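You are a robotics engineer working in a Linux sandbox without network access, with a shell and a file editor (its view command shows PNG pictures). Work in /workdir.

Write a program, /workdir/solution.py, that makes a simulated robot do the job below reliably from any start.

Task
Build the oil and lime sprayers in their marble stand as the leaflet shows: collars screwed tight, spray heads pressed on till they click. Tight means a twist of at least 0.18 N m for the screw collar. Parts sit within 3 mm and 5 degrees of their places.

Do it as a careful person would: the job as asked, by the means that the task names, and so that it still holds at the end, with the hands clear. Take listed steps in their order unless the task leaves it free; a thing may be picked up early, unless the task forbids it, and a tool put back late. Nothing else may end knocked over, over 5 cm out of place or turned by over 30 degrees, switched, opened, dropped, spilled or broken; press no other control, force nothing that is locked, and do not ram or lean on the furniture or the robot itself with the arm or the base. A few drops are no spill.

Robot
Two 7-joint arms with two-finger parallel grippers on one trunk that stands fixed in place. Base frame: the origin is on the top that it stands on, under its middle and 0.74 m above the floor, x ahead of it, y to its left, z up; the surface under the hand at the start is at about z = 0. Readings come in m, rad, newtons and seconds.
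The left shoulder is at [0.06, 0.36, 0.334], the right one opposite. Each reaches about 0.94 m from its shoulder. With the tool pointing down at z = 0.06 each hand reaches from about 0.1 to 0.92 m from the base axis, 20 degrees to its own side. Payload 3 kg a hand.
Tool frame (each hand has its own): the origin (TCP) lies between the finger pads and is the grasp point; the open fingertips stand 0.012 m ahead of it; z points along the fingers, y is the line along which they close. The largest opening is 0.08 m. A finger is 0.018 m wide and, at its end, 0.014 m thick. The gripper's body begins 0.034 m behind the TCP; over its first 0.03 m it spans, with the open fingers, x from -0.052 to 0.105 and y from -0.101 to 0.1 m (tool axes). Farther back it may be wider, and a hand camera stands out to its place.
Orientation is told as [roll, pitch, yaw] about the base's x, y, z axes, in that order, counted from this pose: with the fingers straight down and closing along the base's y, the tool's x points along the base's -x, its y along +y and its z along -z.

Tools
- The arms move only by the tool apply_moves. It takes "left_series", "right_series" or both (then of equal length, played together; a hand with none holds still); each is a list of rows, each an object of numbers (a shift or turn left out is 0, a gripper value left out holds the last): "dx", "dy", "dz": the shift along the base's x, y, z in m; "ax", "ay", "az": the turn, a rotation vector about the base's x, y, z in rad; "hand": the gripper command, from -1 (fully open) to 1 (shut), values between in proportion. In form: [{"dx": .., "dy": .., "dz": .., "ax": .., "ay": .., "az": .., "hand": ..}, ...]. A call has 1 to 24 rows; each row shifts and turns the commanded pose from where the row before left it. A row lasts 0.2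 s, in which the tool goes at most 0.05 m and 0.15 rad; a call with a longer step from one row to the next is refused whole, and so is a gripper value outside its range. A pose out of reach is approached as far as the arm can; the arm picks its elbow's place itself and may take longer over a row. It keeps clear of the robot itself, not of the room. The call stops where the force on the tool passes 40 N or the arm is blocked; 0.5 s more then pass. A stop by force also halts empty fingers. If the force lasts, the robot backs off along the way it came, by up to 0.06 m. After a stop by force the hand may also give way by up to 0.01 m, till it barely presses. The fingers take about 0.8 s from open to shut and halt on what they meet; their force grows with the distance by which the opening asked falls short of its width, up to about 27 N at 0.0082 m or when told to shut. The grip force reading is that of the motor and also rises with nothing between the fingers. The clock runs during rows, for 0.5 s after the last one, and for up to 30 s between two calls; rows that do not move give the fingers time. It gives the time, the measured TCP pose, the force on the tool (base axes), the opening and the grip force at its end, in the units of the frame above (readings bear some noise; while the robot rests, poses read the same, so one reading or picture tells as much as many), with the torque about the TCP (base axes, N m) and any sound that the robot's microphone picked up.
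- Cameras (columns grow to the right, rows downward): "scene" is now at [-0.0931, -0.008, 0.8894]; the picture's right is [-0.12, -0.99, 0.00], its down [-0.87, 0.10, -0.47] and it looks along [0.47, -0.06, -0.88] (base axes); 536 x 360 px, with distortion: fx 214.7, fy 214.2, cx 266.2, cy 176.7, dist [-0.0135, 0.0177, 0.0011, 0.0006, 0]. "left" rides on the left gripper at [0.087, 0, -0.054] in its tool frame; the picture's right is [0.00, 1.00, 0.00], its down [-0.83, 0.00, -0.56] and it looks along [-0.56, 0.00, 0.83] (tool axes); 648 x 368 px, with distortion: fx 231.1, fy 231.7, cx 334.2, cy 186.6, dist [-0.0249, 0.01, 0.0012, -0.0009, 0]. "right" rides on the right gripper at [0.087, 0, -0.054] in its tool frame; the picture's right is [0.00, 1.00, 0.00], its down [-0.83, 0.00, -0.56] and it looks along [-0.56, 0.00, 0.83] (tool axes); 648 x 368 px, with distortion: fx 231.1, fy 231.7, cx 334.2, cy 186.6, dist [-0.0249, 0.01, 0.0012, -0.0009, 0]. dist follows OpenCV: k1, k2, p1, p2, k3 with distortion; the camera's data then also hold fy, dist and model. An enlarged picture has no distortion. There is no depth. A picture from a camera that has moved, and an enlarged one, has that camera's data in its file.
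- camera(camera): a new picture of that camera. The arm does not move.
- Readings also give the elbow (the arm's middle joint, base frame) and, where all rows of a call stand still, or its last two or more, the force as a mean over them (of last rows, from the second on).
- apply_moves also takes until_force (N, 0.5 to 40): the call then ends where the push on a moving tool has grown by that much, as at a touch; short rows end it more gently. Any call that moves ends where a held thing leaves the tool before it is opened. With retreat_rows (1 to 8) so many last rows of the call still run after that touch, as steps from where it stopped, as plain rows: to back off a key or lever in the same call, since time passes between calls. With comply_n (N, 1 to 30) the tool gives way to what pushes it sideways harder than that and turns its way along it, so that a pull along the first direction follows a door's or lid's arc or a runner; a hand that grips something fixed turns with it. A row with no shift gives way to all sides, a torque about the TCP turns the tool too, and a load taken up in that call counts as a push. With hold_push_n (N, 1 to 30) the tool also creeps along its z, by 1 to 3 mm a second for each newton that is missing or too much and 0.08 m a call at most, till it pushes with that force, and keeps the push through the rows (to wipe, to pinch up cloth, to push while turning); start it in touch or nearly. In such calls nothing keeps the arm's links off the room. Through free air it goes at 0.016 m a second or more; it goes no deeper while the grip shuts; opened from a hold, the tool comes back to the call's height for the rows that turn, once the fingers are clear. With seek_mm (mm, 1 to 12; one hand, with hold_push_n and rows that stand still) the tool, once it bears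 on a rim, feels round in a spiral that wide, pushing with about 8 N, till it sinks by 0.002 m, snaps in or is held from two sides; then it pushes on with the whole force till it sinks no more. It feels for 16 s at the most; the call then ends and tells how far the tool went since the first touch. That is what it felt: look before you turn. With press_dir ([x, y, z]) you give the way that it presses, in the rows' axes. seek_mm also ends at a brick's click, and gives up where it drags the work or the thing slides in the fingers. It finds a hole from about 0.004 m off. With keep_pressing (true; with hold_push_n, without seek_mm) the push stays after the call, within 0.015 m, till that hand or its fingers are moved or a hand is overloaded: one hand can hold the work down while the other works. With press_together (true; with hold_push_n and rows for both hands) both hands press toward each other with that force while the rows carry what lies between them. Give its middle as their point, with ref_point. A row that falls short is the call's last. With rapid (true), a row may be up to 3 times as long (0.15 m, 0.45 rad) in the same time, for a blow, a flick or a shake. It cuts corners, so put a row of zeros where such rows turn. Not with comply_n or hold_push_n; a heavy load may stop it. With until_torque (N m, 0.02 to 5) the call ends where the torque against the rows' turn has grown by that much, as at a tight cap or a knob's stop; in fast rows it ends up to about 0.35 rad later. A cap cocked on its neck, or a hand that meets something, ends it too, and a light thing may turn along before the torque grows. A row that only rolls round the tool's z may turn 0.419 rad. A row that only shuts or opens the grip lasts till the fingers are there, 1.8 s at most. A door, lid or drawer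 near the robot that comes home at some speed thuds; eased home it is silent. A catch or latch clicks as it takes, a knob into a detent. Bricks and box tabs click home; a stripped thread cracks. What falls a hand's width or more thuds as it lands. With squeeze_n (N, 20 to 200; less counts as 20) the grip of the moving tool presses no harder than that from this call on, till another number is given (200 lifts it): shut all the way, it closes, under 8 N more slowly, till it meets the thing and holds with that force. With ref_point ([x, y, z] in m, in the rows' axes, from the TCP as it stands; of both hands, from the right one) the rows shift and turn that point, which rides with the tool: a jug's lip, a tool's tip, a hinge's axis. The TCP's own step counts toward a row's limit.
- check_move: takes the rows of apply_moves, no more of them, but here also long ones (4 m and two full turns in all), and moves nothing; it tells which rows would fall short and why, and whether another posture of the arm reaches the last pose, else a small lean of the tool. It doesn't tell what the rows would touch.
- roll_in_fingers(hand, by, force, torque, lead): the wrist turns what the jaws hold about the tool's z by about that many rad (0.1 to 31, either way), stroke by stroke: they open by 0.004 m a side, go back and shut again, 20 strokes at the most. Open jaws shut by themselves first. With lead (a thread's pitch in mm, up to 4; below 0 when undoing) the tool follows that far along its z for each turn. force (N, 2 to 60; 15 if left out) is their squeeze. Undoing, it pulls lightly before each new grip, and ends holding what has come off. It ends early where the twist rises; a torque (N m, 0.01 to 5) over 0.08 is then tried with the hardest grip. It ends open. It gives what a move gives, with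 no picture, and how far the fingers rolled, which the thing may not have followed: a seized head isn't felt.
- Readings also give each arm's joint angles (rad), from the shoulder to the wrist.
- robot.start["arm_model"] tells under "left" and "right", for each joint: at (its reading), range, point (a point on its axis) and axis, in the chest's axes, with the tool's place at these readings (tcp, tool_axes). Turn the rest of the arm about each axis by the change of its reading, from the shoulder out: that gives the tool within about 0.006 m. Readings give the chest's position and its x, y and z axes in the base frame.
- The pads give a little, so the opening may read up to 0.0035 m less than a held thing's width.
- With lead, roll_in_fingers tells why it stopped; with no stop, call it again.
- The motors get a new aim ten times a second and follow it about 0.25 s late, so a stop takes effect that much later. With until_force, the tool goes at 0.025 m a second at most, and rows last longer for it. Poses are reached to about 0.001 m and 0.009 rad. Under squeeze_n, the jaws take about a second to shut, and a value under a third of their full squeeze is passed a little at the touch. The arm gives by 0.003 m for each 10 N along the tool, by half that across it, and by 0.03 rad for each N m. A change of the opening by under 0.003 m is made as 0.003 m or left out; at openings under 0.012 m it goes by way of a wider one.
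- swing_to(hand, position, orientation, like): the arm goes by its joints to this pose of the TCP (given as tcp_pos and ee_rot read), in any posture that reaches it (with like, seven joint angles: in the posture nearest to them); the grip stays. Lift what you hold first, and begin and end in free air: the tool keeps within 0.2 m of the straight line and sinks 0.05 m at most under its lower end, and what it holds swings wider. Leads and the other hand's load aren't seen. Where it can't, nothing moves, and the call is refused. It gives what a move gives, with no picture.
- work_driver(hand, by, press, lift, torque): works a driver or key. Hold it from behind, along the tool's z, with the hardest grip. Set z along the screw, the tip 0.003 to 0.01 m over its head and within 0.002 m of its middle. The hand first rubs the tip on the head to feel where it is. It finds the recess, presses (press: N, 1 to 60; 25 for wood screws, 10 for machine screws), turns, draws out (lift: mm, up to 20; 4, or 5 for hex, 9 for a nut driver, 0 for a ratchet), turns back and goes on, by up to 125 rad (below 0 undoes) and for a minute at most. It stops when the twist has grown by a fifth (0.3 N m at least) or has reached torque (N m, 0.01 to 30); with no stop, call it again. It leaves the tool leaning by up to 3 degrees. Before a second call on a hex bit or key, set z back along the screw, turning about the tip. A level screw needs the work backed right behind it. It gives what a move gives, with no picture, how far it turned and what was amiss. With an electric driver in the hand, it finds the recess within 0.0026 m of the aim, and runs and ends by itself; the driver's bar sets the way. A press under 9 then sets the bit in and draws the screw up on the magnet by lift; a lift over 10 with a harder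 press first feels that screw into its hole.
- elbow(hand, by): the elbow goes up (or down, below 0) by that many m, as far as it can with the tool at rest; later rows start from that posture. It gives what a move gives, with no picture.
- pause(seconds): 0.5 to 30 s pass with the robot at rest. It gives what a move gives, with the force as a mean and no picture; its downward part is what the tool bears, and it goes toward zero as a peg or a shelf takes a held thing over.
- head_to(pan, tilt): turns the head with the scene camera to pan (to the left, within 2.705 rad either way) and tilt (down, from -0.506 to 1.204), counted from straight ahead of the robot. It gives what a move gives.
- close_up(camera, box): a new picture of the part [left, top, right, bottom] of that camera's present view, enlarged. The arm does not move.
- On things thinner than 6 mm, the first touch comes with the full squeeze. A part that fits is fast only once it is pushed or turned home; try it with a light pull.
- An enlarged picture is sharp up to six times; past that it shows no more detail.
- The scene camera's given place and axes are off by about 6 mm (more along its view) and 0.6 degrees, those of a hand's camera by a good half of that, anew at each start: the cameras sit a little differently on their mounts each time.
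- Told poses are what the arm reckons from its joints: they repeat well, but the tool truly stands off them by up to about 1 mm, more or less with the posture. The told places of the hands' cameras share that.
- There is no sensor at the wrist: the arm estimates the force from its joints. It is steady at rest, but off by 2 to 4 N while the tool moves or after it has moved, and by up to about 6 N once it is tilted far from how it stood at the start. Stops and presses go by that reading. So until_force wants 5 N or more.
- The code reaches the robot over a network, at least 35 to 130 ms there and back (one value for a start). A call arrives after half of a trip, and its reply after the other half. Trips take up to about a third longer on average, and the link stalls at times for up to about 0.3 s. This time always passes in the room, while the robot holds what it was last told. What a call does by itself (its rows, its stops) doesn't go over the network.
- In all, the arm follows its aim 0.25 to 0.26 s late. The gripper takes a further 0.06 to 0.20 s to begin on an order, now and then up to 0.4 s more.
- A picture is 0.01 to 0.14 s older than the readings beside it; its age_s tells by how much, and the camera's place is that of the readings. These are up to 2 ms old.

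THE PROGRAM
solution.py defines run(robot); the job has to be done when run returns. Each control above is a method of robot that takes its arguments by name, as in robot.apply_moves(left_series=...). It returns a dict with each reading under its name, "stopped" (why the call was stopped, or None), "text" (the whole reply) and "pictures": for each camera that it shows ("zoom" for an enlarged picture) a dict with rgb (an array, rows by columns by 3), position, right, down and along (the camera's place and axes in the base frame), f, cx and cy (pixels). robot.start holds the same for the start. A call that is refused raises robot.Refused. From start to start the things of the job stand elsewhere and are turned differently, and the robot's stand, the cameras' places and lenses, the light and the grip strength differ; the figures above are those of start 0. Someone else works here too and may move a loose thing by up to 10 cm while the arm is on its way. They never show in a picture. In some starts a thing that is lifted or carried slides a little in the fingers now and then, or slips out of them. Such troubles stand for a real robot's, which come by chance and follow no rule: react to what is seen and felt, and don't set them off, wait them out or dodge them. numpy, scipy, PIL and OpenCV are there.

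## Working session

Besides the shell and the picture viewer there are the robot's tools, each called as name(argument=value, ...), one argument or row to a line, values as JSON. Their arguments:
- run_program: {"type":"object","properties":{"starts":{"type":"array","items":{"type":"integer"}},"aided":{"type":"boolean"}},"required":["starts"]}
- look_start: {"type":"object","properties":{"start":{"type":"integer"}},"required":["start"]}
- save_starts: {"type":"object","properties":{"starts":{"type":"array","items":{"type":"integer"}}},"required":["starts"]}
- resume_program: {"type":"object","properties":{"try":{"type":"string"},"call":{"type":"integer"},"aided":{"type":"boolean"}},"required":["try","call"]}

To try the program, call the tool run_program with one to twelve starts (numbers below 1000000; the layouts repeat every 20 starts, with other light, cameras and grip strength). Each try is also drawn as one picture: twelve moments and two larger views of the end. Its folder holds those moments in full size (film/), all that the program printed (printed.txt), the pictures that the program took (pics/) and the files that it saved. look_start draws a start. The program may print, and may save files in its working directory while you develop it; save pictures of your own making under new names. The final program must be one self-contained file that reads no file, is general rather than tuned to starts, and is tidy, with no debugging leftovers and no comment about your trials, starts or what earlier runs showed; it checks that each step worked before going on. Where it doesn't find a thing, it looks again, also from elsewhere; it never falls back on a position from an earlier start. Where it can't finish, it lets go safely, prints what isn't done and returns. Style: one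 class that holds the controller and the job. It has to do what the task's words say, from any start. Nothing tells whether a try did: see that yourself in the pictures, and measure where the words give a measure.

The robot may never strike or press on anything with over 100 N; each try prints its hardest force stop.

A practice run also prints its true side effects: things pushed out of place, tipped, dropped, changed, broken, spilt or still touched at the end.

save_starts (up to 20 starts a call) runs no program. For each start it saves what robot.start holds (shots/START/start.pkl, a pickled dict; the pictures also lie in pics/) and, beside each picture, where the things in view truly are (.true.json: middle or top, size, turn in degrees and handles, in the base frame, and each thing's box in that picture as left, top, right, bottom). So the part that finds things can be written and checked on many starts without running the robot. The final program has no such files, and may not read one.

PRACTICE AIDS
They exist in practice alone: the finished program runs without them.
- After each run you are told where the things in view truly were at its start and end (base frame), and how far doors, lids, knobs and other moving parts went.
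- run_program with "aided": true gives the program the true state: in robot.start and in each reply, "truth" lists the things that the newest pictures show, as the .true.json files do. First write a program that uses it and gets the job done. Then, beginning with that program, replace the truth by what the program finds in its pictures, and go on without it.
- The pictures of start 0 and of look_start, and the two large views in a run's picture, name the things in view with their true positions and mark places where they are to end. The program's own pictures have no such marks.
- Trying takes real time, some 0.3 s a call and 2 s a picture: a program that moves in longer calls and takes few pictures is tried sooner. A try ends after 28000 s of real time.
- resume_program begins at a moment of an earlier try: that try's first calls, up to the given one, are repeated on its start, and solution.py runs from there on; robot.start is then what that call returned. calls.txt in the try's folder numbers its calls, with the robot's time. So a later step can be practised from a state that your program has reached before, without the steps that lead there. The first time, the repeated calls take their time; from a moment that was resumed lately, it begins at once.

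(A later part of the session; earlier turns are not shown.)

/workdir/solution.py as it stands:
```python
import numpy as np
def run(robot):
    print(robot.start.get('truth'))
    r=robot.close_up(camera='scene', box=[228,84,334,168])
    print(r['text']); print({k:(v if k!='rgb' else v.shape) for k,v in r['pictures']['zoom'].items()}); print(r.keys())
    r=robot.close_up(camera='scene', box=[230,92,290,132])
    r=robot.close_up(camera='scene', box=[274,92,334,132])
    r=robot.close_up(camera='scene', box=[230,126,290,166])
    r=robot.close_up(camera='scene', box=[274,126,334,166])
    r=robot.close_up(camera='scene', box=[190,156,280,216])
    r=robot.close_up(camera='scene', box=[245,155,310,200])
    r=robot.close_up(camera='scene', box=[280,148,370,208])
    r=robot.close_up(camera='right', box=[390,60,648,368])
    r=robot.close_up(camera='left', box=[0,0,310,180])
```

run_program(
  starts=[0],
  aided=true,
)

```text
start 0: the program ran to its end; ended at 1 s after 10 calls; force stops 0; side effects: none; picture: runs/002_start0/film.png
truly, at the start (base frame, m): marble stand middle [0.35, -0.095, 0.015], turned -141.0 degrees; oil sprayer bottle middle [0.365, 0.17, 0.056], turned -90.0 degrees; spray pump middle [0.358, -0.26, 0.074], turned -81.0 degrees; lime juice bottle middle [0.365, 0.08, 0.056], turned -90.0 degrees; spray pump middle [0.369, -0.331, 0.074], turned -81.0 degrees; screw collar middle [0.269, -0.27, 0.012], turned -81.0 degrees; screw collar middle [0.281, -0.349, 0.012], turned -81.0 degrees; green spray head middle [0.277, 0.165, 0.013], turned -90.0 degrees; orange napkin middle [0.464, -0.525, 0.019], its own corners [[0.527, -0.49, 0.018], [0.559, -0.611, 0.021], [0.444, -0.645, 0.001], [0.387, -0.42, 0.001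]], 38% lying open; pump holder middle [0.364, -0.295, 0.056], turned -81.0 degrees; sprayer leaflet middle [0.566, -0.146, 0.133], turned -87.0 degrees; black tray middle [0.319, -0.302, 0.007], turned -81.0 degrees
truly, at the end (base frame, m): marble stand middle [0.35, -0.095, 0.015], turned -141.0 degrees; oil sprayer bottle middle [0.365, 0.17, 0.056], turned -90.0 degrees; spray pump middle [0.358, -0.26, 0.074], turned -81.0 degrees; lime juice bottle middle [0.365, 0.08, 0.056], turned -90.0 degrees; spray pump middle [0.369, -0.331, 0.074], turned -81.0 degrees; screw collar middle [0.269, -0.27, 0.012], turned -81.0 degrees; yellow spray head middle [0.277, 0.085, 0.013], turned -90.0 degrees; screw collar middle [0.281, -0.349, 0.012], turned -81.0 degrees; green spray head middle [0.277, 0.165, 0.013], turned -90.0 degrees; orange napkin middle [0.464, -0.525, 0.019], its own corners [[0.527, -0.49, 0.018], [0.559, -0.611, 0.021], [0.444, -0.645, 0.001], [0.387, -0.42, 0.001]], 38% lying open; pump holder middle [0.364, -0.295, 0.056], turned -81.0 degrees; sprayer leaflet middle [0.566, -0.146, 0.133], turned -87.0 degrees; black tray middle [0.319, -0.302, 0.007], turned -81.0 degrees
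[{'name': 'marble stand', 'centre': [0.35, -0.095, 0.015], 'size': [0.156, 0.08, 0.03], 'yaw': -141.0, 'tilt': 0, 'foot_top_z': [0.0, 0.03]}, {'name': 'oil sprayer bottle', 'centre': [0.365, 0.17, 0.056], 'size': [0.044, 0.044, 0.104], 'yaw': -90.0, 'tilt': 0, 'foot_top_z': [0.004, 0.108]}, {'name': 'spray pump', 'centre': [0.358, -0.26, 0.074], 'size': [0.025, 0.025, 0.122], 'yaw': -81.0, 'tilt': 0, 'foot_top_z': [0.013, 0.135]}, {'name': 'lime juice bottle', 'centre': [0.365, 0.08, 0.056], 'size': [0.044, 0.044, 0.104], 'yaw': -90.0, 'tilt': 0, 'foot_top_z': [0.004, 0.108]}, {'name': 'spray pump', 'centre': [0.369, -0.331, 0.074], 'size': [0.025, 0.025, 0.122], 'yaw': -81.0, 'tilt': 0, 'foot_top_z': [0.013, 0.135]}, {'name': 'screw collar', 'centre': [0.269, -0.27, 0.012], 'size': [0.034, 0.034, 0.016], 'yaw': -81.0, 'tilt': 0, 'foot_top_z': [0.004, 0.02]}, {'name': 'screw collar', 'centre': [0.281, -0.349, 0.012], 'size': [0.034, 0.034, 0.016], 'yaw': -81.0, 'tilt': 0, 'foot_top_z': [0.004, 0.02]}, {'name': 'green spray head', 'centre': [0.277, 0.165, 0.013], 'size': [0.019, 0.019, 0.018], 'yaw': -90.0, 'tilt': 0, 'foot_top_z': [0.004, 0.022]}, {'name': 'orange napkin', 'centre': [0.464, -0.525, 0.019], 'corners': [[0.342, -0.527, 0.001], [0.444, -0.645, 0.001], [0.568, -0.581, 0.006], [0.387, -0.42, 0.001]], 'top_z': 0.068, 'own_corners': [[0.527, -0.49, 0.018], [0.559, -0.611, 0.021], [0.444, -0.645, 0.001], [0.387, -0.42, 0.001]], 'lies_open': 0.38}, {'name': 'pump holder', 'centre': [0.364, -0.295, 0.056], 'size': [0.146, 0.06, 0.103], 'yaw': -81.0, 'tilt': 0, 'foot_top_z': [0.004, 0.107]}, {'name': 'sprayer leaflet', 'centre': [0.566, -0.146, 0.133], 'size': [0.42, 0.193, 0.265], 'yaw': -87.0, 'tilt': 0, 'foot_top_z': [0.0, 0.265]}, {'name': 'black tray', 'centre':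 [0.319, -0.302, 0.007], 'size': [0.18, 0.2, 0.013], 'yaw': -81.0, 'tilt': 0, 'foot_top_z': [0.0, 0.013]}]
4.23 times; it has an f, cx and cy of its own
{'position': array([-0.0931, -0.008 ,  0.8894]), 'right': array([-0.1181, -0.993 ,  0.    ]), 'down': array([-0.8746,  0.1041, -0.4735]), 'along': array([ 0.4702, -0.0559, -0.8808]), 'f': 907.8, 'cx': 205.3, 'cy': 394.1, 'age_s': 0.024, 'rgb': (357, 536, 3)}
dict_keys(['stopped', 'text', '4.23 times; it has an f, cx and cy of its own', 'truth', 'pictures'])
```

```bash
cd /workdir; ls runs/002_start0 runs/002_start0/pics; cat runs/002_start0/calls.txt; python3 -c "
import cv2,numpy as np,glob
fs=sorted(glob.glob('runs/002_start0/pics/*zoom*.png'))
ims=[cv2.imread(f) for f in fs]
print([i.shape for i in ims])
def fit(i): return cv2.resize(i,(804,536),interpolation=cv2.INTER_CUBIC)
cv2.imwrite('my/a.png',np.vstack([np.hstack([fit(ims[1]),fit(ims[2])]),np.hstack([fit(ims[3]),fit(ims[4])])]))
cv2.imwrite('my/b.png',np.vstack([np.hstack([fit(ims[5]),fit(ims[6])]),np.hstack([fit(ims[7]),fit(ims[0])])]))
"
```

```text
runs/002_start0:
calls.txt
film
film.png
pics
printed.txt
solution.py

runs/002_start0/pics:
000_left.json
000_left.png
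000_right.json
000_right.png
000_scene.json
000_scene.png
001_zoom.json
001_zoom.png
002_zoom.json
002_zoom.png
003_zoom.json
003_zoom.png
004_zoom.json
004_zoom.png
005_zoom.json
005_zoom.png
006_zoom.json
006_zoom.png
007_zoom.json
007_zoom.png
008_zoom.json
008_zoom.png
009_zoom.json
009_zoom.png
010_zoom.json
010_zoom.png
1 0.1 s close_up
2 0.1 s close_up
3 0.2 s close_up
4 0.2 s close_up
5 0.3 s close_up
6 0.3 s close_up
7 0.4 s close_up
8 0.5 s close_up
9 0.5 s close_up
10 0.6 s close_up
[(357, 536, 3), (357, 536, 3), (357, 536, 3), (357, 536, 3), (357, 536, 3), (357, 536, 3), (357, 536, 3), (357, 536, 3), (372, 648, 3), (372, 648, 3)]
```

View /workdir/my/a.png

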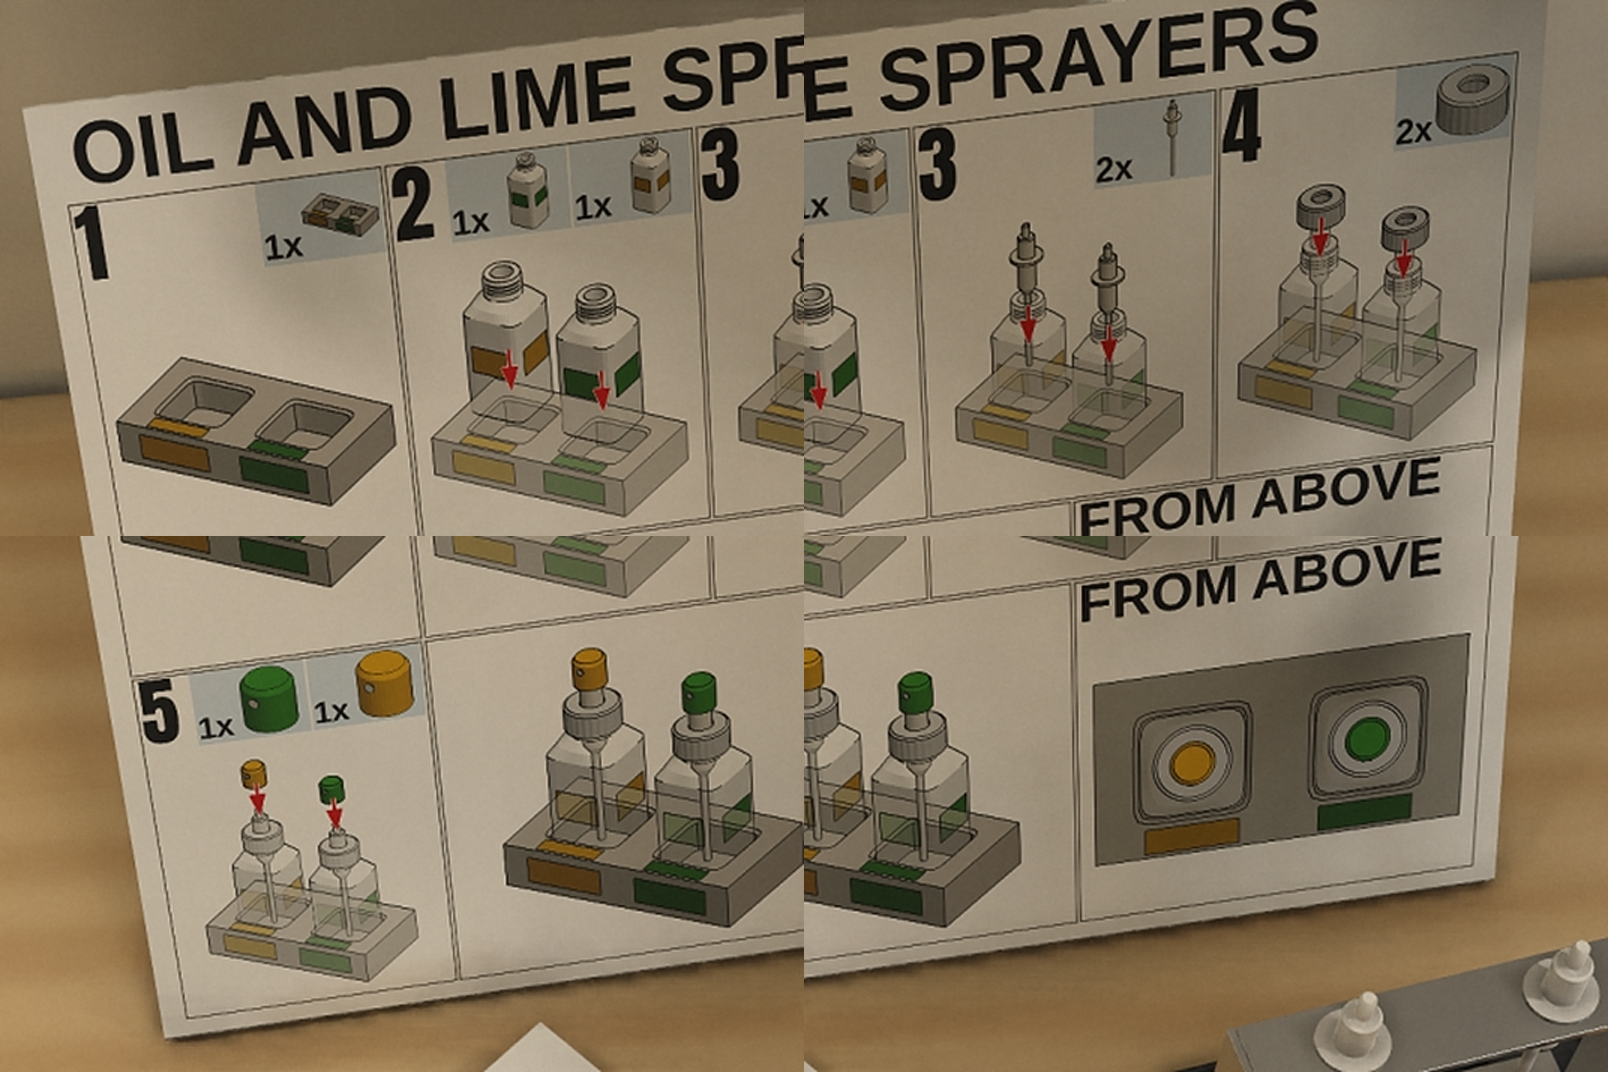

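View /workdir/my/b.png

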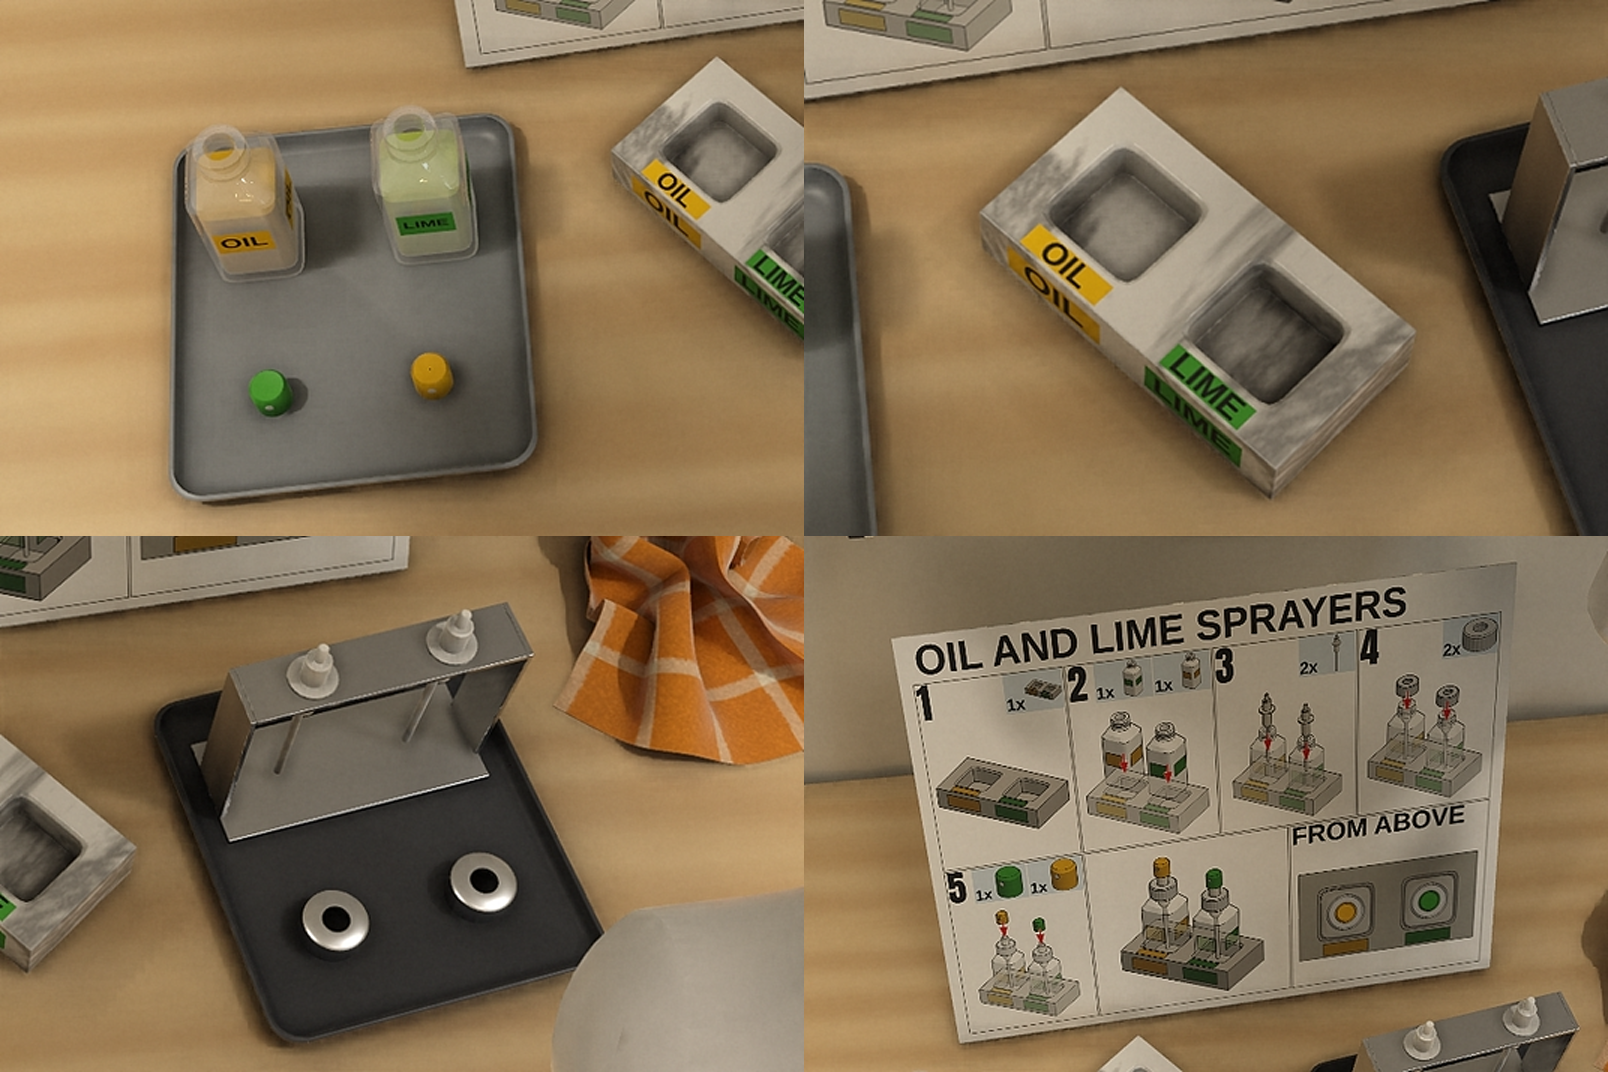

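View /workdir/runs/002_start0/film.png

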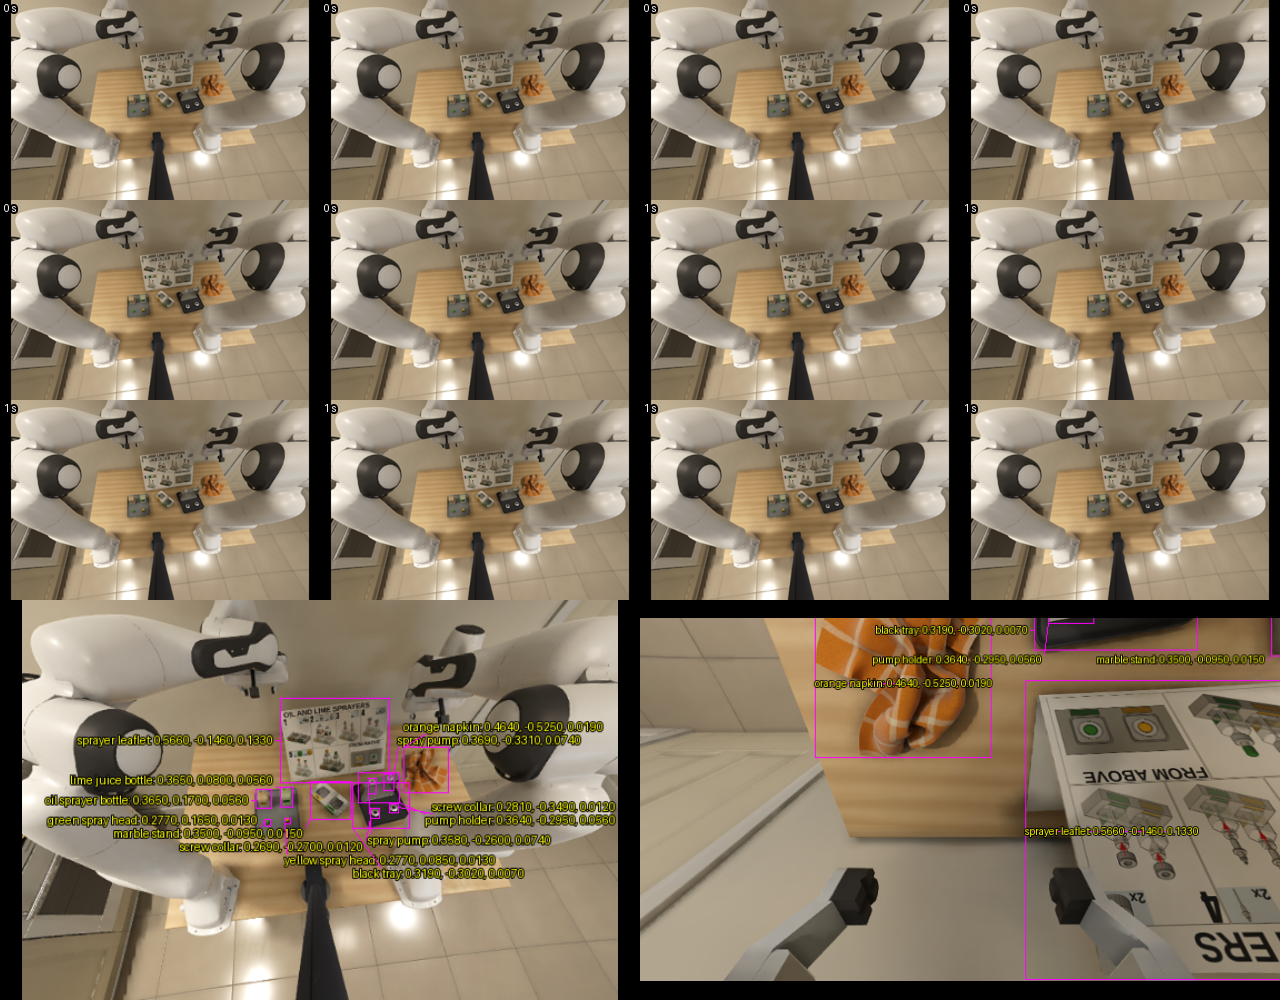

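```bash
cd /workdir; cat > lib0.py <<'EOF'
import numpy as np, cv2, time, pickle
from scipy.spatial.transform import Rotation as Rot
R0=np.diag([-1.,1,-1])
def Rof(rpy): return Rot.from_euler('xyz',rpy).as_matrix()@R0
class B:
    def __init__(s,robot):
        s.r=robot; s.last=robot.start; s.n=0
    def pose(s,h): return np.array(s.last[h+'_tcp_pos']),np.array(s.last[h+'_ee_rot'])
    def plan(s,h,p,rpy,step=0.04,turn=0.14):
        p0,r0=s.pose(h)
        d=np.array(p)-p0
        rv=Rot.from_matrix(Rof(rpy)@Rof(r0).T).as_rotvec()
        return d,rv,max(1,int(np.ceil(max(np.linalg.norm(d)/step,np.linalg.norm(rv)/turn))))
    def call(s,name,**k):
        t=time.time(); r=getattr(s.r,name)(**k)
        if 'left_tcp_pos' in r or 'right_tcp_pos' in r: s.last={**s.last,**r}
        s.reply=r
        return r
    def go(s,h,p,rpy=(0,0,0),hand=None,step=0.04,**kw):
        d,rv,n=s.plan(h,p,rpy,step)
        row=dict(zip(['dx','dy','dz','ax','ay','az'],map(float,np.r_[d,rv]/n)))
        if hand is not None: row['hand']=hand
        while n>0:
            m=min(n,24); n-=m
            r=s.call('apply_moves',**{h+'_series':[row]*m},**kw)
            if r['stopped']: print('STOP',r['stopped']); break
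        s.show(h,'go %s'%np.round(p,4))
        return r
    def show(s,h,tag=''):
        l=s.last
        print(tag,h,'t',l['clock'],l[h+'_tcp_pos'],l[h+'_ee_rot'],'F',l[h+'_contact_force'],'T',l[h+'_ft_torque'],'w',l[h+'_gripper_width'],l[h+'_grasp_force'],'q',l[h+'_joint angles'])
    def campose(s,h):
        p,r=s.pose(h); R=Rof(r)
        return p+R@np.array([0.087,0,-0.054]), R@np.array([0,1,0.]), R@np.array([-0.8273,0,-0.5618]), R@np.array([-0.5618,0,0.8273])
    def zoom(s,h,pt,rad,name=None):
        c,ri,do,al=s.campose(h); v=np.array(pt)-c; z=v@al
        u=334.2+231.1*(v@ri)/z; w=186.6+231.7*(v@do)/z; hh=231*rad/z; ww=hh*648/368
        box=[int(max(0,u-ww)),int(max(0,w-hh)),int(min(648,u+ww)),int(min(368,w+hh))]
        r=s.r.close_up(camera=h,box=box)
        pic=r['pictures']['zoom']
        if name: pickle.dump((pic,s.last.get(h+'_tcp_pos'),s.last.get(h+'_ee_rot'),r.get('truth')),open(name+'.pkl','wb'))
        return pic
    def truth(s,name):
        return [t for t in s.r.start['truth'] if t['name']==name]
EOF
cat lib0.py > solution.py; cat >> solution.py <<'EOF'
def run(robot):
    b=B(robot)
    r=b.go('left',[0.36,0.17,0.30]); print(r['text']); print(r.keys(), r['pictures'].keys())
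    b.go('right',[0.33,-0.30,0.30])
    robot.camera(camera='left'); robot.camera(camera='right')
    b.go('left',[0.365,0.17,0.17])
    b.zoom('left',[0.365,0.17,0.07],0.06,'oil_top')
    b.go('right',[0.358,-0.26,0.19])
    b.zoom('right',[0.358,-0.26,0.10],0.06,'pump_top')
    # side views, camera level
    b.go('left',[0.24,0.17,0.16],(0,-0.6,0))
    b.go('left',[0.26,0.17,0.07],(0,-0.6,0))
    b.zoom('left',[0.365,0.17,0.06],0.06,'oil_side')
    b.zoom('left',[0.365,0.17,0.095],0.02,'oil_neck')
    b.go('right',[0.24,-0.26,0.17],(0,-0.6,0))
    b.go('right',[0.26,-0.26,0.08],(0,-0.6,0))
    b.zoom('right',[0.358,-0.26,0.075],0.07,'pump_side')
    b.zoom('right',[0.358,-0.26,0.115],0.025,'pump_side2')
    b.zoom('right',[0.358,-0.26,0.085],0.025,'pump_side3')
    b.go('right',[0.26,-0.26,0.25],(0,0,0))
    b.go('left',[0.26,0.17,0.25],(0,0,0))
    b.go('left',[0.35,-0.02,0.2],(0,0,0))
    b.go('right',[0.35,-0.40,0.25],(0,0,0))
    b.go('left',[0.35,-0.095,0.12],(0,0,0))
    b.zoom('left',[0.35,-0.095,0.03],0.08,'stand')
    robot.camera(camera='right'); robot.camera(camera='scene')
EOF
```

```text
(no output)
```

run_program(
  starts=[0],
  aided=true,
)

```text
start 0: the program ran to its end; ended at 22 s after 25 calls; force stops 0; side effects: none; picture: runs/003_start0/film.png
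truly, at the start (base frame, m): marble stand middle [0.35, -0.095, 0.015], turned -141.0 degrees; oil sprayer bottle middle [0.365, 0.17, 0.056], turned -90.0 degrees; spray pump middle [0.358, -0.26, 0.074], turned -81.0 degrees; lime juice bottle middle [0.365, 0.08, 0.056], turned -90.0 degrees; spray pump middle [0.369, -0.331, 0.074], turned -81.0 degrees; screw collar middle [0.269, -0.27, 0.012], turned -81.0 degrees; screw collar middle [0.281, -0.349, 0.012], turned -81.0 degrees; green spray head middle [0.277, 0.165, 0.013], turned -90.0 degrees; orange napkin middle [0.464, -0.525, 0.019], its own corners [[0.527, -0.49, 0.018], [0.559, -0.611, 0.021], [0.444, -0.645, 0.001], [0.387, -0.42, 0.001]], 38% lying open; pump holder middle [0.364, -0.295, 0.056], turned -81.0 degrees; sprayer leaflet middle [0.566, -0.146, 0.133], turned -87.0 degrees; black tray middle [0.319, -0.302, 0.007], turned -81.0 degrees
truly, at the end (base frame, m): marble stand middle [0.35, -0.095, 0.015], turned -141.0 degrees; oil sprayer bottle middle [0.365, 0.17, 0.056], turned -90.0 degrees; spray pump middle [0.358, -0.26, 0.074], turned -81.0 degrees; lime juice bottle middle [0.365, 0.08, 0.056], turned -90.0 degrees; spray pump middle [0.369, -0.331, 0.074], turned -81.0 degrees; screw collar middle [0.269, -0.27, 0.012], turned -81.0 degrees; yellow spray head middle [0.277, 0.085, 0.013], turned -90.0 degrees; screw collar middle [0.281, -0.349, 0.012], turned -81.0 degrees; green spray head middle [0.277, 0.165, 0.013], turned -90.0 degrees; pump holder middle [0.364, -0.295, 0.056], turned -81.0 degrees; sprayer leaflet middle [0.566, -0.146, 0.133], turned -87.0 degrees; black tray middle [0.319, -0.302, 0.007], turned -81.0 degrees; grey tray middle [0.325, 0.125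, 0.007], turned -90.0 degrees; orange napkin middle [0.464, -0.525, 0.019], its own corners [[0.527, -0.49, 0.018], [0.559, -0.611, 0.021], [0.444, -0.645, 0.001], [0.387, -0.42, 0.001]], 38% lying open
que', 'right_gripper_width', 'right_grasp_force', 'right_joint angles', 'right_elbow', "left joints allow a turn about the tool's z of", 'chest position', 'chest axes', 'head pan, tilt', 'truth', 'pictures']) dict_keys([])
go [ 0.33 -0.3   0.3 ] right t 4.1 [0.3297, -0.3011, 0.2998] [0.0, -0.004, -0.002] F [1.6, -0.6, 0.0] T [0.12, 0.09, 0.07] w 0.0799 0.0 q [0.019, -0.909, 0.197, 2.904, 0.169, 1.14, 0.072]
go [0.365 0.17  0.17 ] left t 5.6 [0.3646, 0.1705, 0.17] [0.0, 0.002, 0.002] F [0.9, -2.3, 1.0] T [0.13, 0.07, -0.04] w 0.0799 0.0 q [0.393, -0.262, 0.182, 2.847, 0.089, 0.557, 0.494]
go [ 0.358 -0.26   0.19 ] right t 7.0 [0.3578, -0.2598, 0.1904] [-0.002, 0.005, 0.002] F [-0.3, -1.1, -0.1] T [0.49, -0.03, 0.07] w 0.0799 0.1 q [0.058, -0.496, 0.326, 2.96, 0.246, 0.675, 0.152]
go [0.24 0.17 0.16] left t 9.8 [0.2994, 0.1701, 0.1645] [0.005, -0.32, -0.005] F [0.7, -1.3, -0.2] T [0.16, 0.11, -0.04] w 0.0799 0.0 q [-0.145, -1.152, 1.45, 3.033, 1.412, 0.848, -0.037]
go [0.26 0.17 0.07] left t 10.8 [0.2975, 0.1693, 0.1581] [0.004, -0.331, -0.003] F [1.0, -1.6, 0.2] T [0.1, -0.02, 0.07] w 0.0799 0.1 q [-0.155, -1.414, 1.571, 3.032, 1.569, 1.084, -0.052]
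go [ 0.24 -0.26  0.17] right t 11.8 [0.3447, -0.2599, 0.1884] [0.0, -0.061, 0.0] F [1.0, -1.0, 1.5] T [0.34, 0.08, 0.13] w 0.0799 0.0 q [-0.035, -0.6, 0.513, 3.03, 0.44, 0.639, 0.052]
go [ 0.26 -0.26  0.08] right t 13.3 [0.3302, -0.2593, 0.1688] [-0.003, -0.164, 0.004] F [1.0, -0.6, 1.1] T [0.27, 0.14, 0.02] w 0.0799 0.2 q [-0.564, -1.494, 1.422, 3.033, 1.485, 1.361, -0.468]
go [ 0.26 -0.26  0.25] right t 14.8 [0.2633, -0.2603, 0.246] [0.002, -0.009, -0.003] F [0.3, 0.6, 0.1] T [0.25, -0.04, 0.01] w 0.0799 0.0 q [-0.511, -1.712, 1.007, 3.026, 1.03, 1.766, -0.408]
go [0.26 0.17 0.25] left t 16.0 [0.2609, 0.1698, 0.2501] [-0.004, -0.009, -0.004] F [0.5, -0.7, -0.2] T [-0.12, 0.1, -0.07] w 0.0799 0.1 q [-0.246, -1.396, 1.023, 2.908, 1.004, 1.513, -0.051]
go [ 0.35 -0.02  0.2 ] left t 18.7 [0.3487, -0.0198, 0.2002] [0.007, 0.009, 0.0] F [0.0, -0.7, -1.4] T [-0.21, 0.06, 0.02] w 0.0799 0.1 q [-0.239, -0.005, 1.161, 2.449, 0.012, 0.705, 0.911]
go [ 0.35 -0.4   0.25] right t 20.5 [0.3505, -0.4005, 0.2493] [0.005, 0.0, 0.004] F [0.5, 0.0, 1.1] T [0.28, 0.06, 0.09] w 0.0799 0.1 q [-0.969, -1.047, 0.885, 2.896, 0.801, 1.216, -0.77]
go [ 0.35  -0.095  0.12 ] left t 21.7 [0.3503, -0.0948, 0.1199] [0.003, 0.005, 0.004] F [-1.5, 0.0, -0.2] T [-0.16, -0.08, -0.1] w 0.0799 0.0 q [0.148, 0.485, 0.834, 2.229, -0.59, 0.667, 1.41]
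```

```bash
cd /workdir; d=$(ls -d runs/* | tail -1); echo $d; ls $d $d/pics | tr '\n' ' '; cat $d/calls.txt | tr '\n' ';'
```

```text
runs/003_start0
runs/003_start0: calls.txt film film.png oil_neck.pkl oil_side.pkl oil_top.pkl pics printed.txt pump_side.pkl pump_side2.pkl pump_side3.pkl pump_top.pkl solution.py stand.pkl  runs/003_start0/pics: 000_left.json 000_left.png 000_right.json 000_right.png 000_scene.json 000_scene.png 003_left.json 003_left.png 004_right.json 004_right.png 007_zoom.json 007_zoom.png 009_zoom.json 009_zoom.png 013_zoom.json 013_zoom.png 014_zoom.json 014_zoom.png 017_zoom.json 017_zoom.png 018_zoom.json 018_zoom.png 019_zoom.json 019_zoom.png 027_zoom.json 027_zoom.png 028_right.json 028_right.png 029_scene.json 029_scene.png 1 2.0 s apply_moves;2 4.1 s apply_moves;3 4.1 s camera;4 4.2 s camera;5 5.6 s apply_moves;6 5.6 s close_up;7 7.0 s apply_moves;8 7.0 s close_up;9 9.8 s apply_moves;10 10.8 s apply_moves;11 10.9 s close_up;12 11.0 s close_up;13 11.8 s apply_moves;14 13.3 s apply_moves;15 13.3 s close_up;16 13.4 s close_up;17 13.5 s close_up;18 14.8 s apply_moves;19 16.0 s apply_moves;20 18.7 s apply_moves;21 20.5 s apply_moves;22 21.7 s apply_moves;23 21.7 s close_up;24 21.8 s camera;25 21.9 s camera;
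```

```bash
cd /workdir; d=runs/003_start0; head -c 1500 $d/printed.txt; cat > mont.py <<'EOF'
import sys,cv2,numpy as np
def mont(fs,out,cols=2,w=648,h=368):
    ims=[]
    for f in fs:
        i=cv2.imread(f) if isinstance(f,str) else f
        s=min(w/i.shape[1],h/i.shape[0]); j=cv2.resize(i,None,fx=s,fy=s,interpolation=cv2.INTER_AREA if s<1 else cv2.INTER_CUBIC)
        c=np.zeros((h,w,3),np.uint8); c[:j.shape[0],:j.shape[1]]=j[:h,:w]
        if isinstance(f,str): cv2.putText(c,f.split('/')[-1][:-4],(3,12),0,0.45,(0,0,255),1)
        ims.append(c)
    while len(ims)%cols: ims.append(np.zeros((h,w,3),np.uint8))
    cv2.imwrite(out,np.vstack([np.hstack(ims[i:i+cols]) for i in range(0,len(ims),cols)]))
if __name__=='__main__':
    cols=int(sys.argv[1]); w=int(sys.argv[2]); mont(sys.argv[3:],'my/m.png',cols,w,int(w*368/648))
EOF
python3 mont.py 2 648 $d/pics/{003_left,004_right,007_zoom,009_zoom,013_zoom,017_zoom,027_zoom,028_right}.png
```

```text
go [0.36 0.17 0.3 ] left t 2.0 [0.3597, 0.17, 0.2997] [-0.002, -0.005, 0.0] F [0.7, -1.2, -0.3] T [-0.03, 0.04, -0.15] w 0.0799 0.1 q [0.417, -0.578, 0.147, 2.712, 0.094, 1.0, 0.49]
clock: 2.0
left_tcp_pos: [0.3597, 0.17, 0.2997]
left_ee_rot: [-0.002, -0.005, 0.0]
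left_contact_force: [0.7, -1.2, -0.3]
left_ft_torque: [-0.03, 0.04, -0.15]
left_gripper_width: 0.0799
left_grasp_force: 0.1
left_joint angles: [0.417, -0.578, 0.147, 2.712, 0.094, 1.0, 0.49]
left_elbow: [-0.0401, 0.3909, 0.6429]
right_tcp_pos: [0.5169, -0.4557, 0.2772]
right_ee_rot: [-0.004, -0.002, 0.003]
right_contact_force: [0.3, 0.3, 0.6]
right_ft_torque: [0.09, -0.05, -0.01]
right_gripper_width: 0.0799
right_grasp_force: 0.0
right_joint angles: [-0.213, -0.173, 0.007, 2.417, -0.003, 0.894, -0.208]
right_elbow: [0.0861, -0.3649, 0.6599]
left joints allow a turn about the tool's z of: [5.061, -2.269]
chest position: [-0.0001, -0.0001, 0.3341]
chest axes: [[1.0, 0.0001, 0.0], [-0.0001, 1.0, 0.0], [0.0, 0.0, 1.0]]
head pan, tilt: [-0.119, 1.077]
dict_keys(['stopped', 'text', 'clock', 'left_tcp_pos', 'left_ee_rot', 'left_contact_force', 'left_ft_torque', 'left_gripper_width', 'left_grasp_force', 'left_joint angles', 'left_elbow', 'right_tcp_pos', 'right_ee_rot', 'right_contact_force', 'right_ft_torque', 'right_gripper_width', 'right_grasp_force', 'right_joint angles', 'right_elbow', "left joints allow a turn about the tool's z of", 'chest position', 'chest axes', 'head pan, tilt', 'truth', 'pictures']) dict_keys([])
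```

View /workdir/my/m.png

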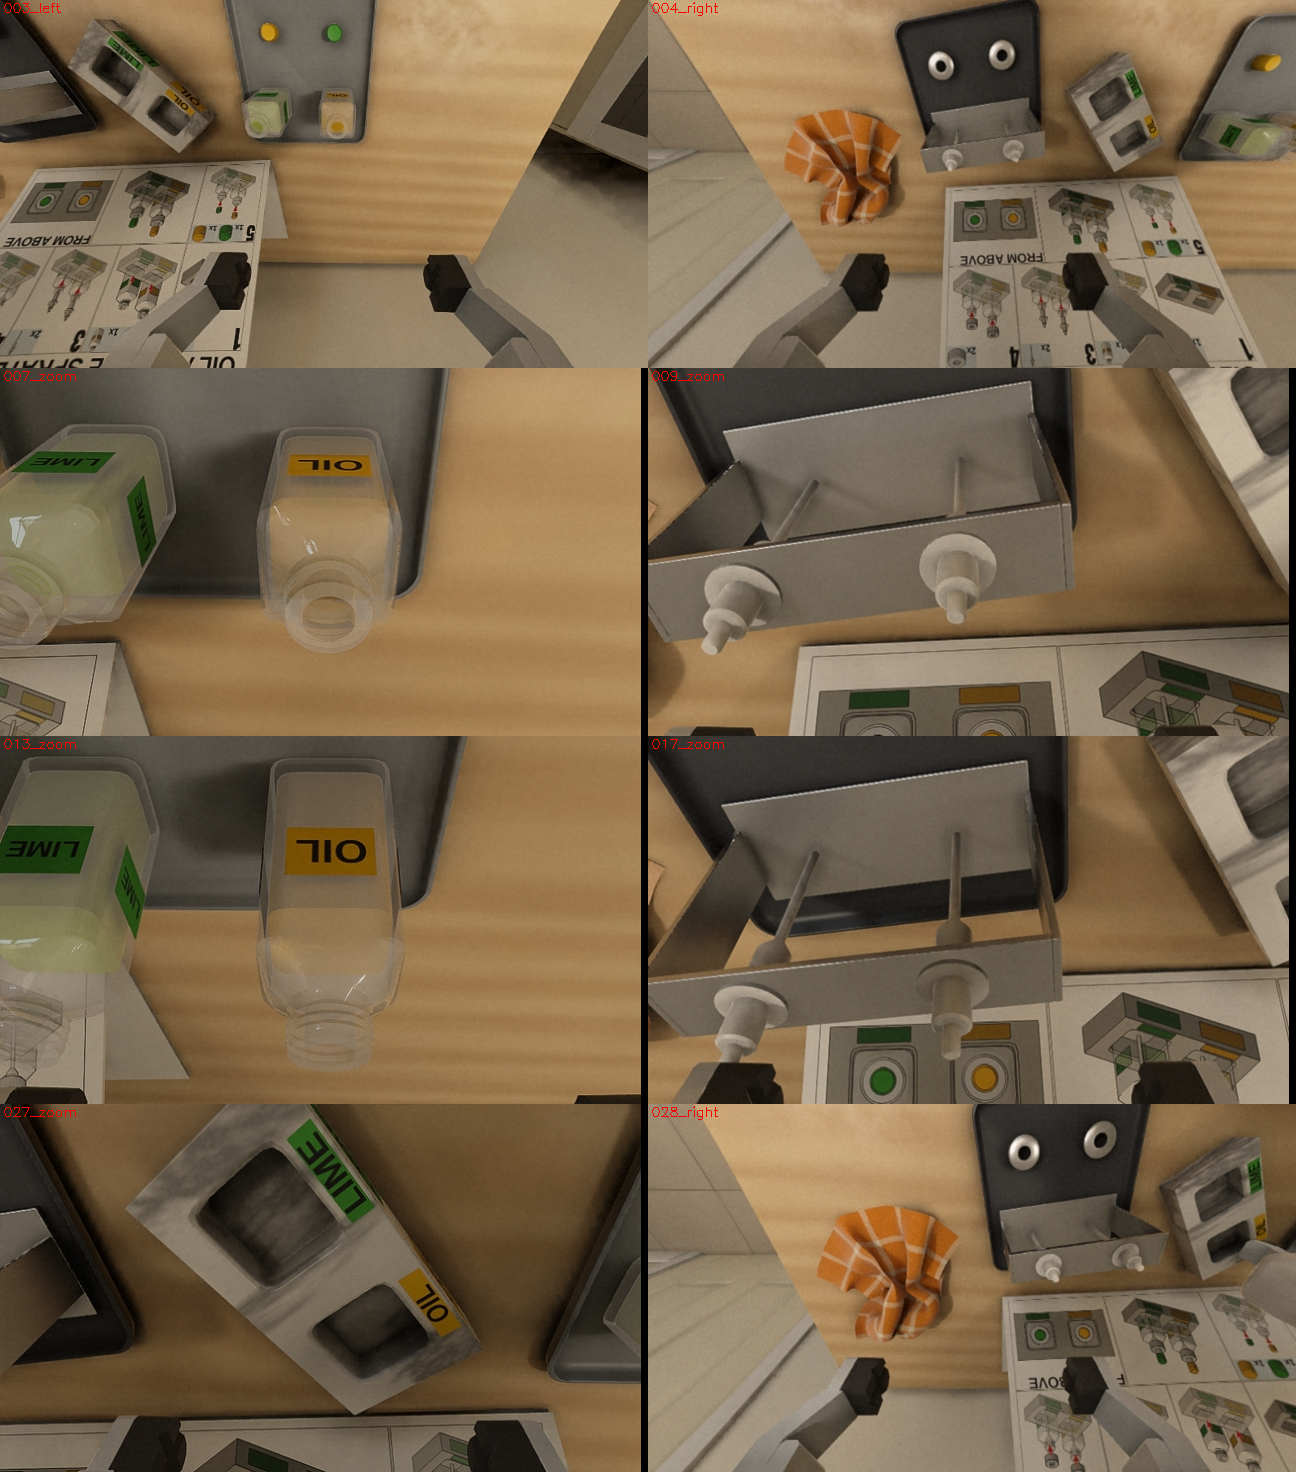

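```bash
cd /workdir; cat >> lib0.py <<'EOF'
    def snap(s,h,name,box=None):
        r=s.r.camera(camera=h) if box is None else s.r.close_up(camera=h,box=box)
        pic=r['pictures'][h if box is None else 'zoom']
        pickle.dump((pic,{k:v for k,v in s.last.items() if k not in('pictures','text','truth','arm_model')},r.get('truth')),open(name+'.pkl','wb'))
    def grip(s,h,v,**kw):
        r=s.call('apply_moves',**{h+'_series':[{'hand':v}]},**kw); s.show(h,'grip'); return r
EOF
cat lib0.py > solution.py; cat >> solution.py <<'EOF'
def run(robot):
    b=B(robot)
    b.go('right',[0.42,-0.60,0.36])
    for h,sg in (('left',1),('right',-1)):
        k=0
        for p,r in [([0.50,-0.13,0.34],(0,0,0)),([0.50,-0.2,0.34],(0.3,0,0.5*sg)),([0.48,-0.05,0.34],(-0.3,0,-0.7*sg)),([0.44,-0.13,0.30],(0,-0.35,0)),
                    ([0.46,-0.13,0.34],(0,0.2,-1.5*sg)),([0.44,-0.13,0.34],(0,0,-2.4*sg)),([0.40,-0.13,0.24],(0,0,-1.2*sg)),([0.40,-0.08,0.22],(0,0,0))]:
            if h=='right': p=[p[0]+0.01,p[1]+0.05,p[2]]
            b.go(h,p,r); b.snap(h,f'cal_{h}_{k}'); b.snap(h,f'calz_{h}_{k}',[162,10,486,194]); k+=1
        b.go(h,[0.40,-0.08,0.36])
        b.go(h,[0.40,0.52*sg,0.36],(0,0,0)); b.go(h,[0.42,0.5*sg,0.12],(0,0,0))
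        for v in (-1,-0.3,0.4,1):
            b.grip(h,v); b.snap(h,f'fing_{h}_{v}',[170,184,494,368])
            if v==-1:
                b.snap(h,f'fingL_{h}',[165,240,275,325]); b.snap(h,f'fingR_{h}',[395,240,505,325])
        b.snap(h,f'fingC_{h}',[280,240,390,325])
        b.grip(h,-1)
        b.go(h,[0.42,0.6*sg,0.36],(0,0,0))
    b.go('left',[0.36,0.15,0.30],(0,0,0))
    b.go('right',[0.36,-0.2,0.36],(0,0,0))
    b.go('right',[0.36,-0.15,0.36],(0,0,1.57))
    b.go('right',[0.36,-0.10,0.30],(0,-0.97,1.57))
    b.snap('right','hand_side'); b.snap('right','hand_sidez',[162,60,486,300])
    b.go('left',[0.36,0.15,0.30],(0,0,-1.57))
    b.snap('right','hand_front');b.snap('right','hand_frontz',[162,60,486,300])
EOF
```

```text
(no output)
```

run_program(
  starts=[0],
)

```text
start 0: the program ran to its end; ended at 86 s after 90 calls; force stops 0; side effects: none; picture: runs/004_start0/film.png
truly, at the start (base frame, m): marble stand middle [0.35, -0.095, 0.015], turned -141.0 degrees; oil sprayer bottle middle [0.365, 0.17, 0.056], turned -90.0 degrees; spray pump middle [0.358, -0.26, 0.074], turned -81.0 degrees; lime juice bottle middle [0.365, 0.08, 0.056], turned -90.0 degrees; spray pump middle [0.369, -0.331, 0.074], turned -81.0 degrees; screw collar middle [0.269, -0.27, 0.012], turned -81.0 degrees; screw collar middle [0.281, -0.349, 0.012], turned -81.0 degrees; green spray head middle [0.277, 0.165, 0.013], turned -90.0 degrees; orange napkin middle [0.464, -0.525, 0.019], its own corners [[0.527, -0.49, 0.018], [0.559, -0.611, 0.021], [0.444, -0.645, 0.001], [0.387, -0.42, 0.001]], 38% lying open; pump holder middle [0.364, -0.295, 0.056], turned -81.0 degrees; sprayer leaflet middle [0.566, -0.146, 0.133], turned -87.0 degrees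; black tray middle [0.319, -0.302, 0.007], turned -81.0 degrees
truly, at the end (base frame, m): marble stand middle [0.35, -0.095, 0.015], turned -141.0 degrees; oil sprayer bottle middle [0.365, 0.17, 0.056], turned -90.0 degrees; spray pump middle [0.358, -0.26, 0.074], turned -81.0 degrees; lime juice bottle middle [0.365, 0.08, 0.056], turned -90.0 degrees; spray pump middle [0.369, -0.331, 0.074], turned -81.0 degrees; screw collar middle [0.269, -0.27, 0.012], turned -81.0 degrees; yellow spray head middle [0.277, 0.085, 0.013], turned -90.0 degrees; screw collar middle [0.281, -0.349, 0.012], turned -81.0 degrees; green spray head middle [0.277, 0.165, 0.013], turned -90.0 degrees; sprayer leaflet middle [0.566, -0.146, 0.133], turned -87.0 degrees; grey tray middle [0.325, 0.125, 0.007], turned -90.0 degrees; pump holder middle [0.364, -0.295, 0.056], turned -81.0 degrees; black tray middle [0.319, -0.302, 0.007], turned -81.0 degrees
.08] w 0.0799 0.1 q [0.215, -0.387, 0.431, 2.367, 0.18, 1.133, 0.536]
go [ 0.4  -0.52  0.36] right t 61.5 [0.3996, -0.519, 0.3591] [0.007, 0.007, 0.005] F [-0.5, -0.5, 1.0] T [0.19, -0.04, 0.05] w 0.0799 0.0 q [-0.161, -0.572, -0.248, 2.538, -0.14, 1.175, -0.319]
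go [ 0.42 -0.5   0.12] right t 63.4 [0.4205, -0.5002, 0.1204] [-0.009, -0.002, 0.0] F [1.3, -0.1, 1.9] T [0.26, 0.11, -0.06] w 0.0799 0.1 q [-0.091, -0.019, -0.284, 2.773, -0.035, 0.382, -0.342]
grip right t 64.2 [0.4202, -0.5004, 0.1203] [-0.009, -0.003, -0.002] F [1.3, 0.3, 2.1] T [0.24, 0.09, -0.09] w 0.0799 0.0 q [-0.091, -0.019, -0.284, 2.775, -0.035, 0.379, -0.342]
grip right t 65.5 [0.4202, -0.5004, 0.1202] [-0.009, -0.003, -0.002] F [1.5, 0.1, 1.9] T [0.28, 0.12, -0.09] w 0.0521 0.1 q [-0.091, -0.019, -0.284, 2.775, -0.035, 0.379, -0.342]
grip right t 66.6 [0.4202, -0.5004, 0.1202] [-0.009, -0.004, -0.007] F [1.7, 0.2, 2.0] T [0.25, 0.12, -0.05] w 0.0241 0.1 q [-0.091, -0.019, -0.284, 2.775, -0.035, 0.379, -0.335]
grip right t 67.8 [0.4203, -0.5003, 0.1201] [-0.009, -0.004, -0.007] F [1.6, 0.1, 1.9] T [0.27, 0.13, -0.04] w 0.0 20.5 q [-0.091, -0.019, -0.284, 2.775, -0.035, 0.379, -0.335]
grip right t 69.5 [0.4203, -0.5003, 0.1201] [-0.009, -0.004, -0.007] F [1.5, 0.1, 1.8] T [0.28, 0.11, -0.04] w 0.0799 0.1 q [-0.091, -0.019, -0.284, 2.775, -0.035, 0.379, -0.335]
go [ 0.42 -0.6   0.36] right t 71.4 [0.4201, -0.5998, 0.3609] [-0.005, -0.002, -0.002] F [0.2, -0.5, 0.0] T [0.4, 0.1, -0.07] w 0.0799 0.1 q [-0.204, -0.398, -0.349, 2.388, -0.15, 1.133, -0.461]
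go [0.36 0.15 0.3 ] left t 74.7 [0.3592, 0.15, 0.2995] [-0.002, 0.002, -0.003] F [1.0, -1.1, -0.4] T [0.2, 0.15, -0.01] w 0.0799 0.1 q [0.456, -0.536, 0.154, 2.681, 0.096, 0.993, 0.532]
go [ 0.36 -0.2   0.36] right t 77.4 [0.3598, -0.1995, 0.3605] [-0.009, 0.0, 0.002] F [1.1, -0.3, 1.1] T [0.23, 0.12, 0.07] w 0.0799 0.1 q [0.143, -0.714, 0.305, 2.621, 0.202, 1.222, 0.304]
go [ 0.36 -0.15  0.36] right t 80.4 [0.3603, -0.1501, 0.3608] [0.002, -0.002, 1.574] F [0.7, -1.6, -0.2] T [0.45, -0.12, 0.1] w 0.0799 0.1 q [0.527, -0.592, 0.073, 2.562, 0.047, 1.169, -1.007]
go [ 0.36 -0.1   0.3 ] right t 82.3 [0.3604, -0.0998, 0.2993] [0.008, -0.971, 1.564] F [0.7, -1.3, 2.3] T [-0.03, -0.03, 0.04] w 0.0799 0.1 q [1.082, -0.648, -0.571, 2.873, 1.079, 0.545, -1.927]
go [0.36 0.15 0.3 ] left t 85.4 [0.3596, 0.1498, 0.3004] [0.002, -0.003, -1.574] F [2.2, -1.1, -0.2] T [0.08, 0.28, 0.13] w 0.0799 0.0 q [0.74, -0.538, -0.126, 2.681, -0.073, 0.991, -0.902]
```

```bash
cd /workdir; d=runs/004_start0; grep -c STOP $d/printed.txt; python3 -c "
import pickle,cv2
from mont import mont
L=lambda n: cv2.cvtColor(pickle.load(open('$d/'+n+'.pkl','rb'))[0]['rgb'],cv2.COLOR_RGB2BGR)
mont([L(n) for n in ['hand_side','hand_sidez','hand_front','hand_frontz','fing_left_-1','fing_left_0.4','fingL_left','fingC_left','fingR_right','fing_right_1']],'my/m.png')
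"
```

```text
0
```

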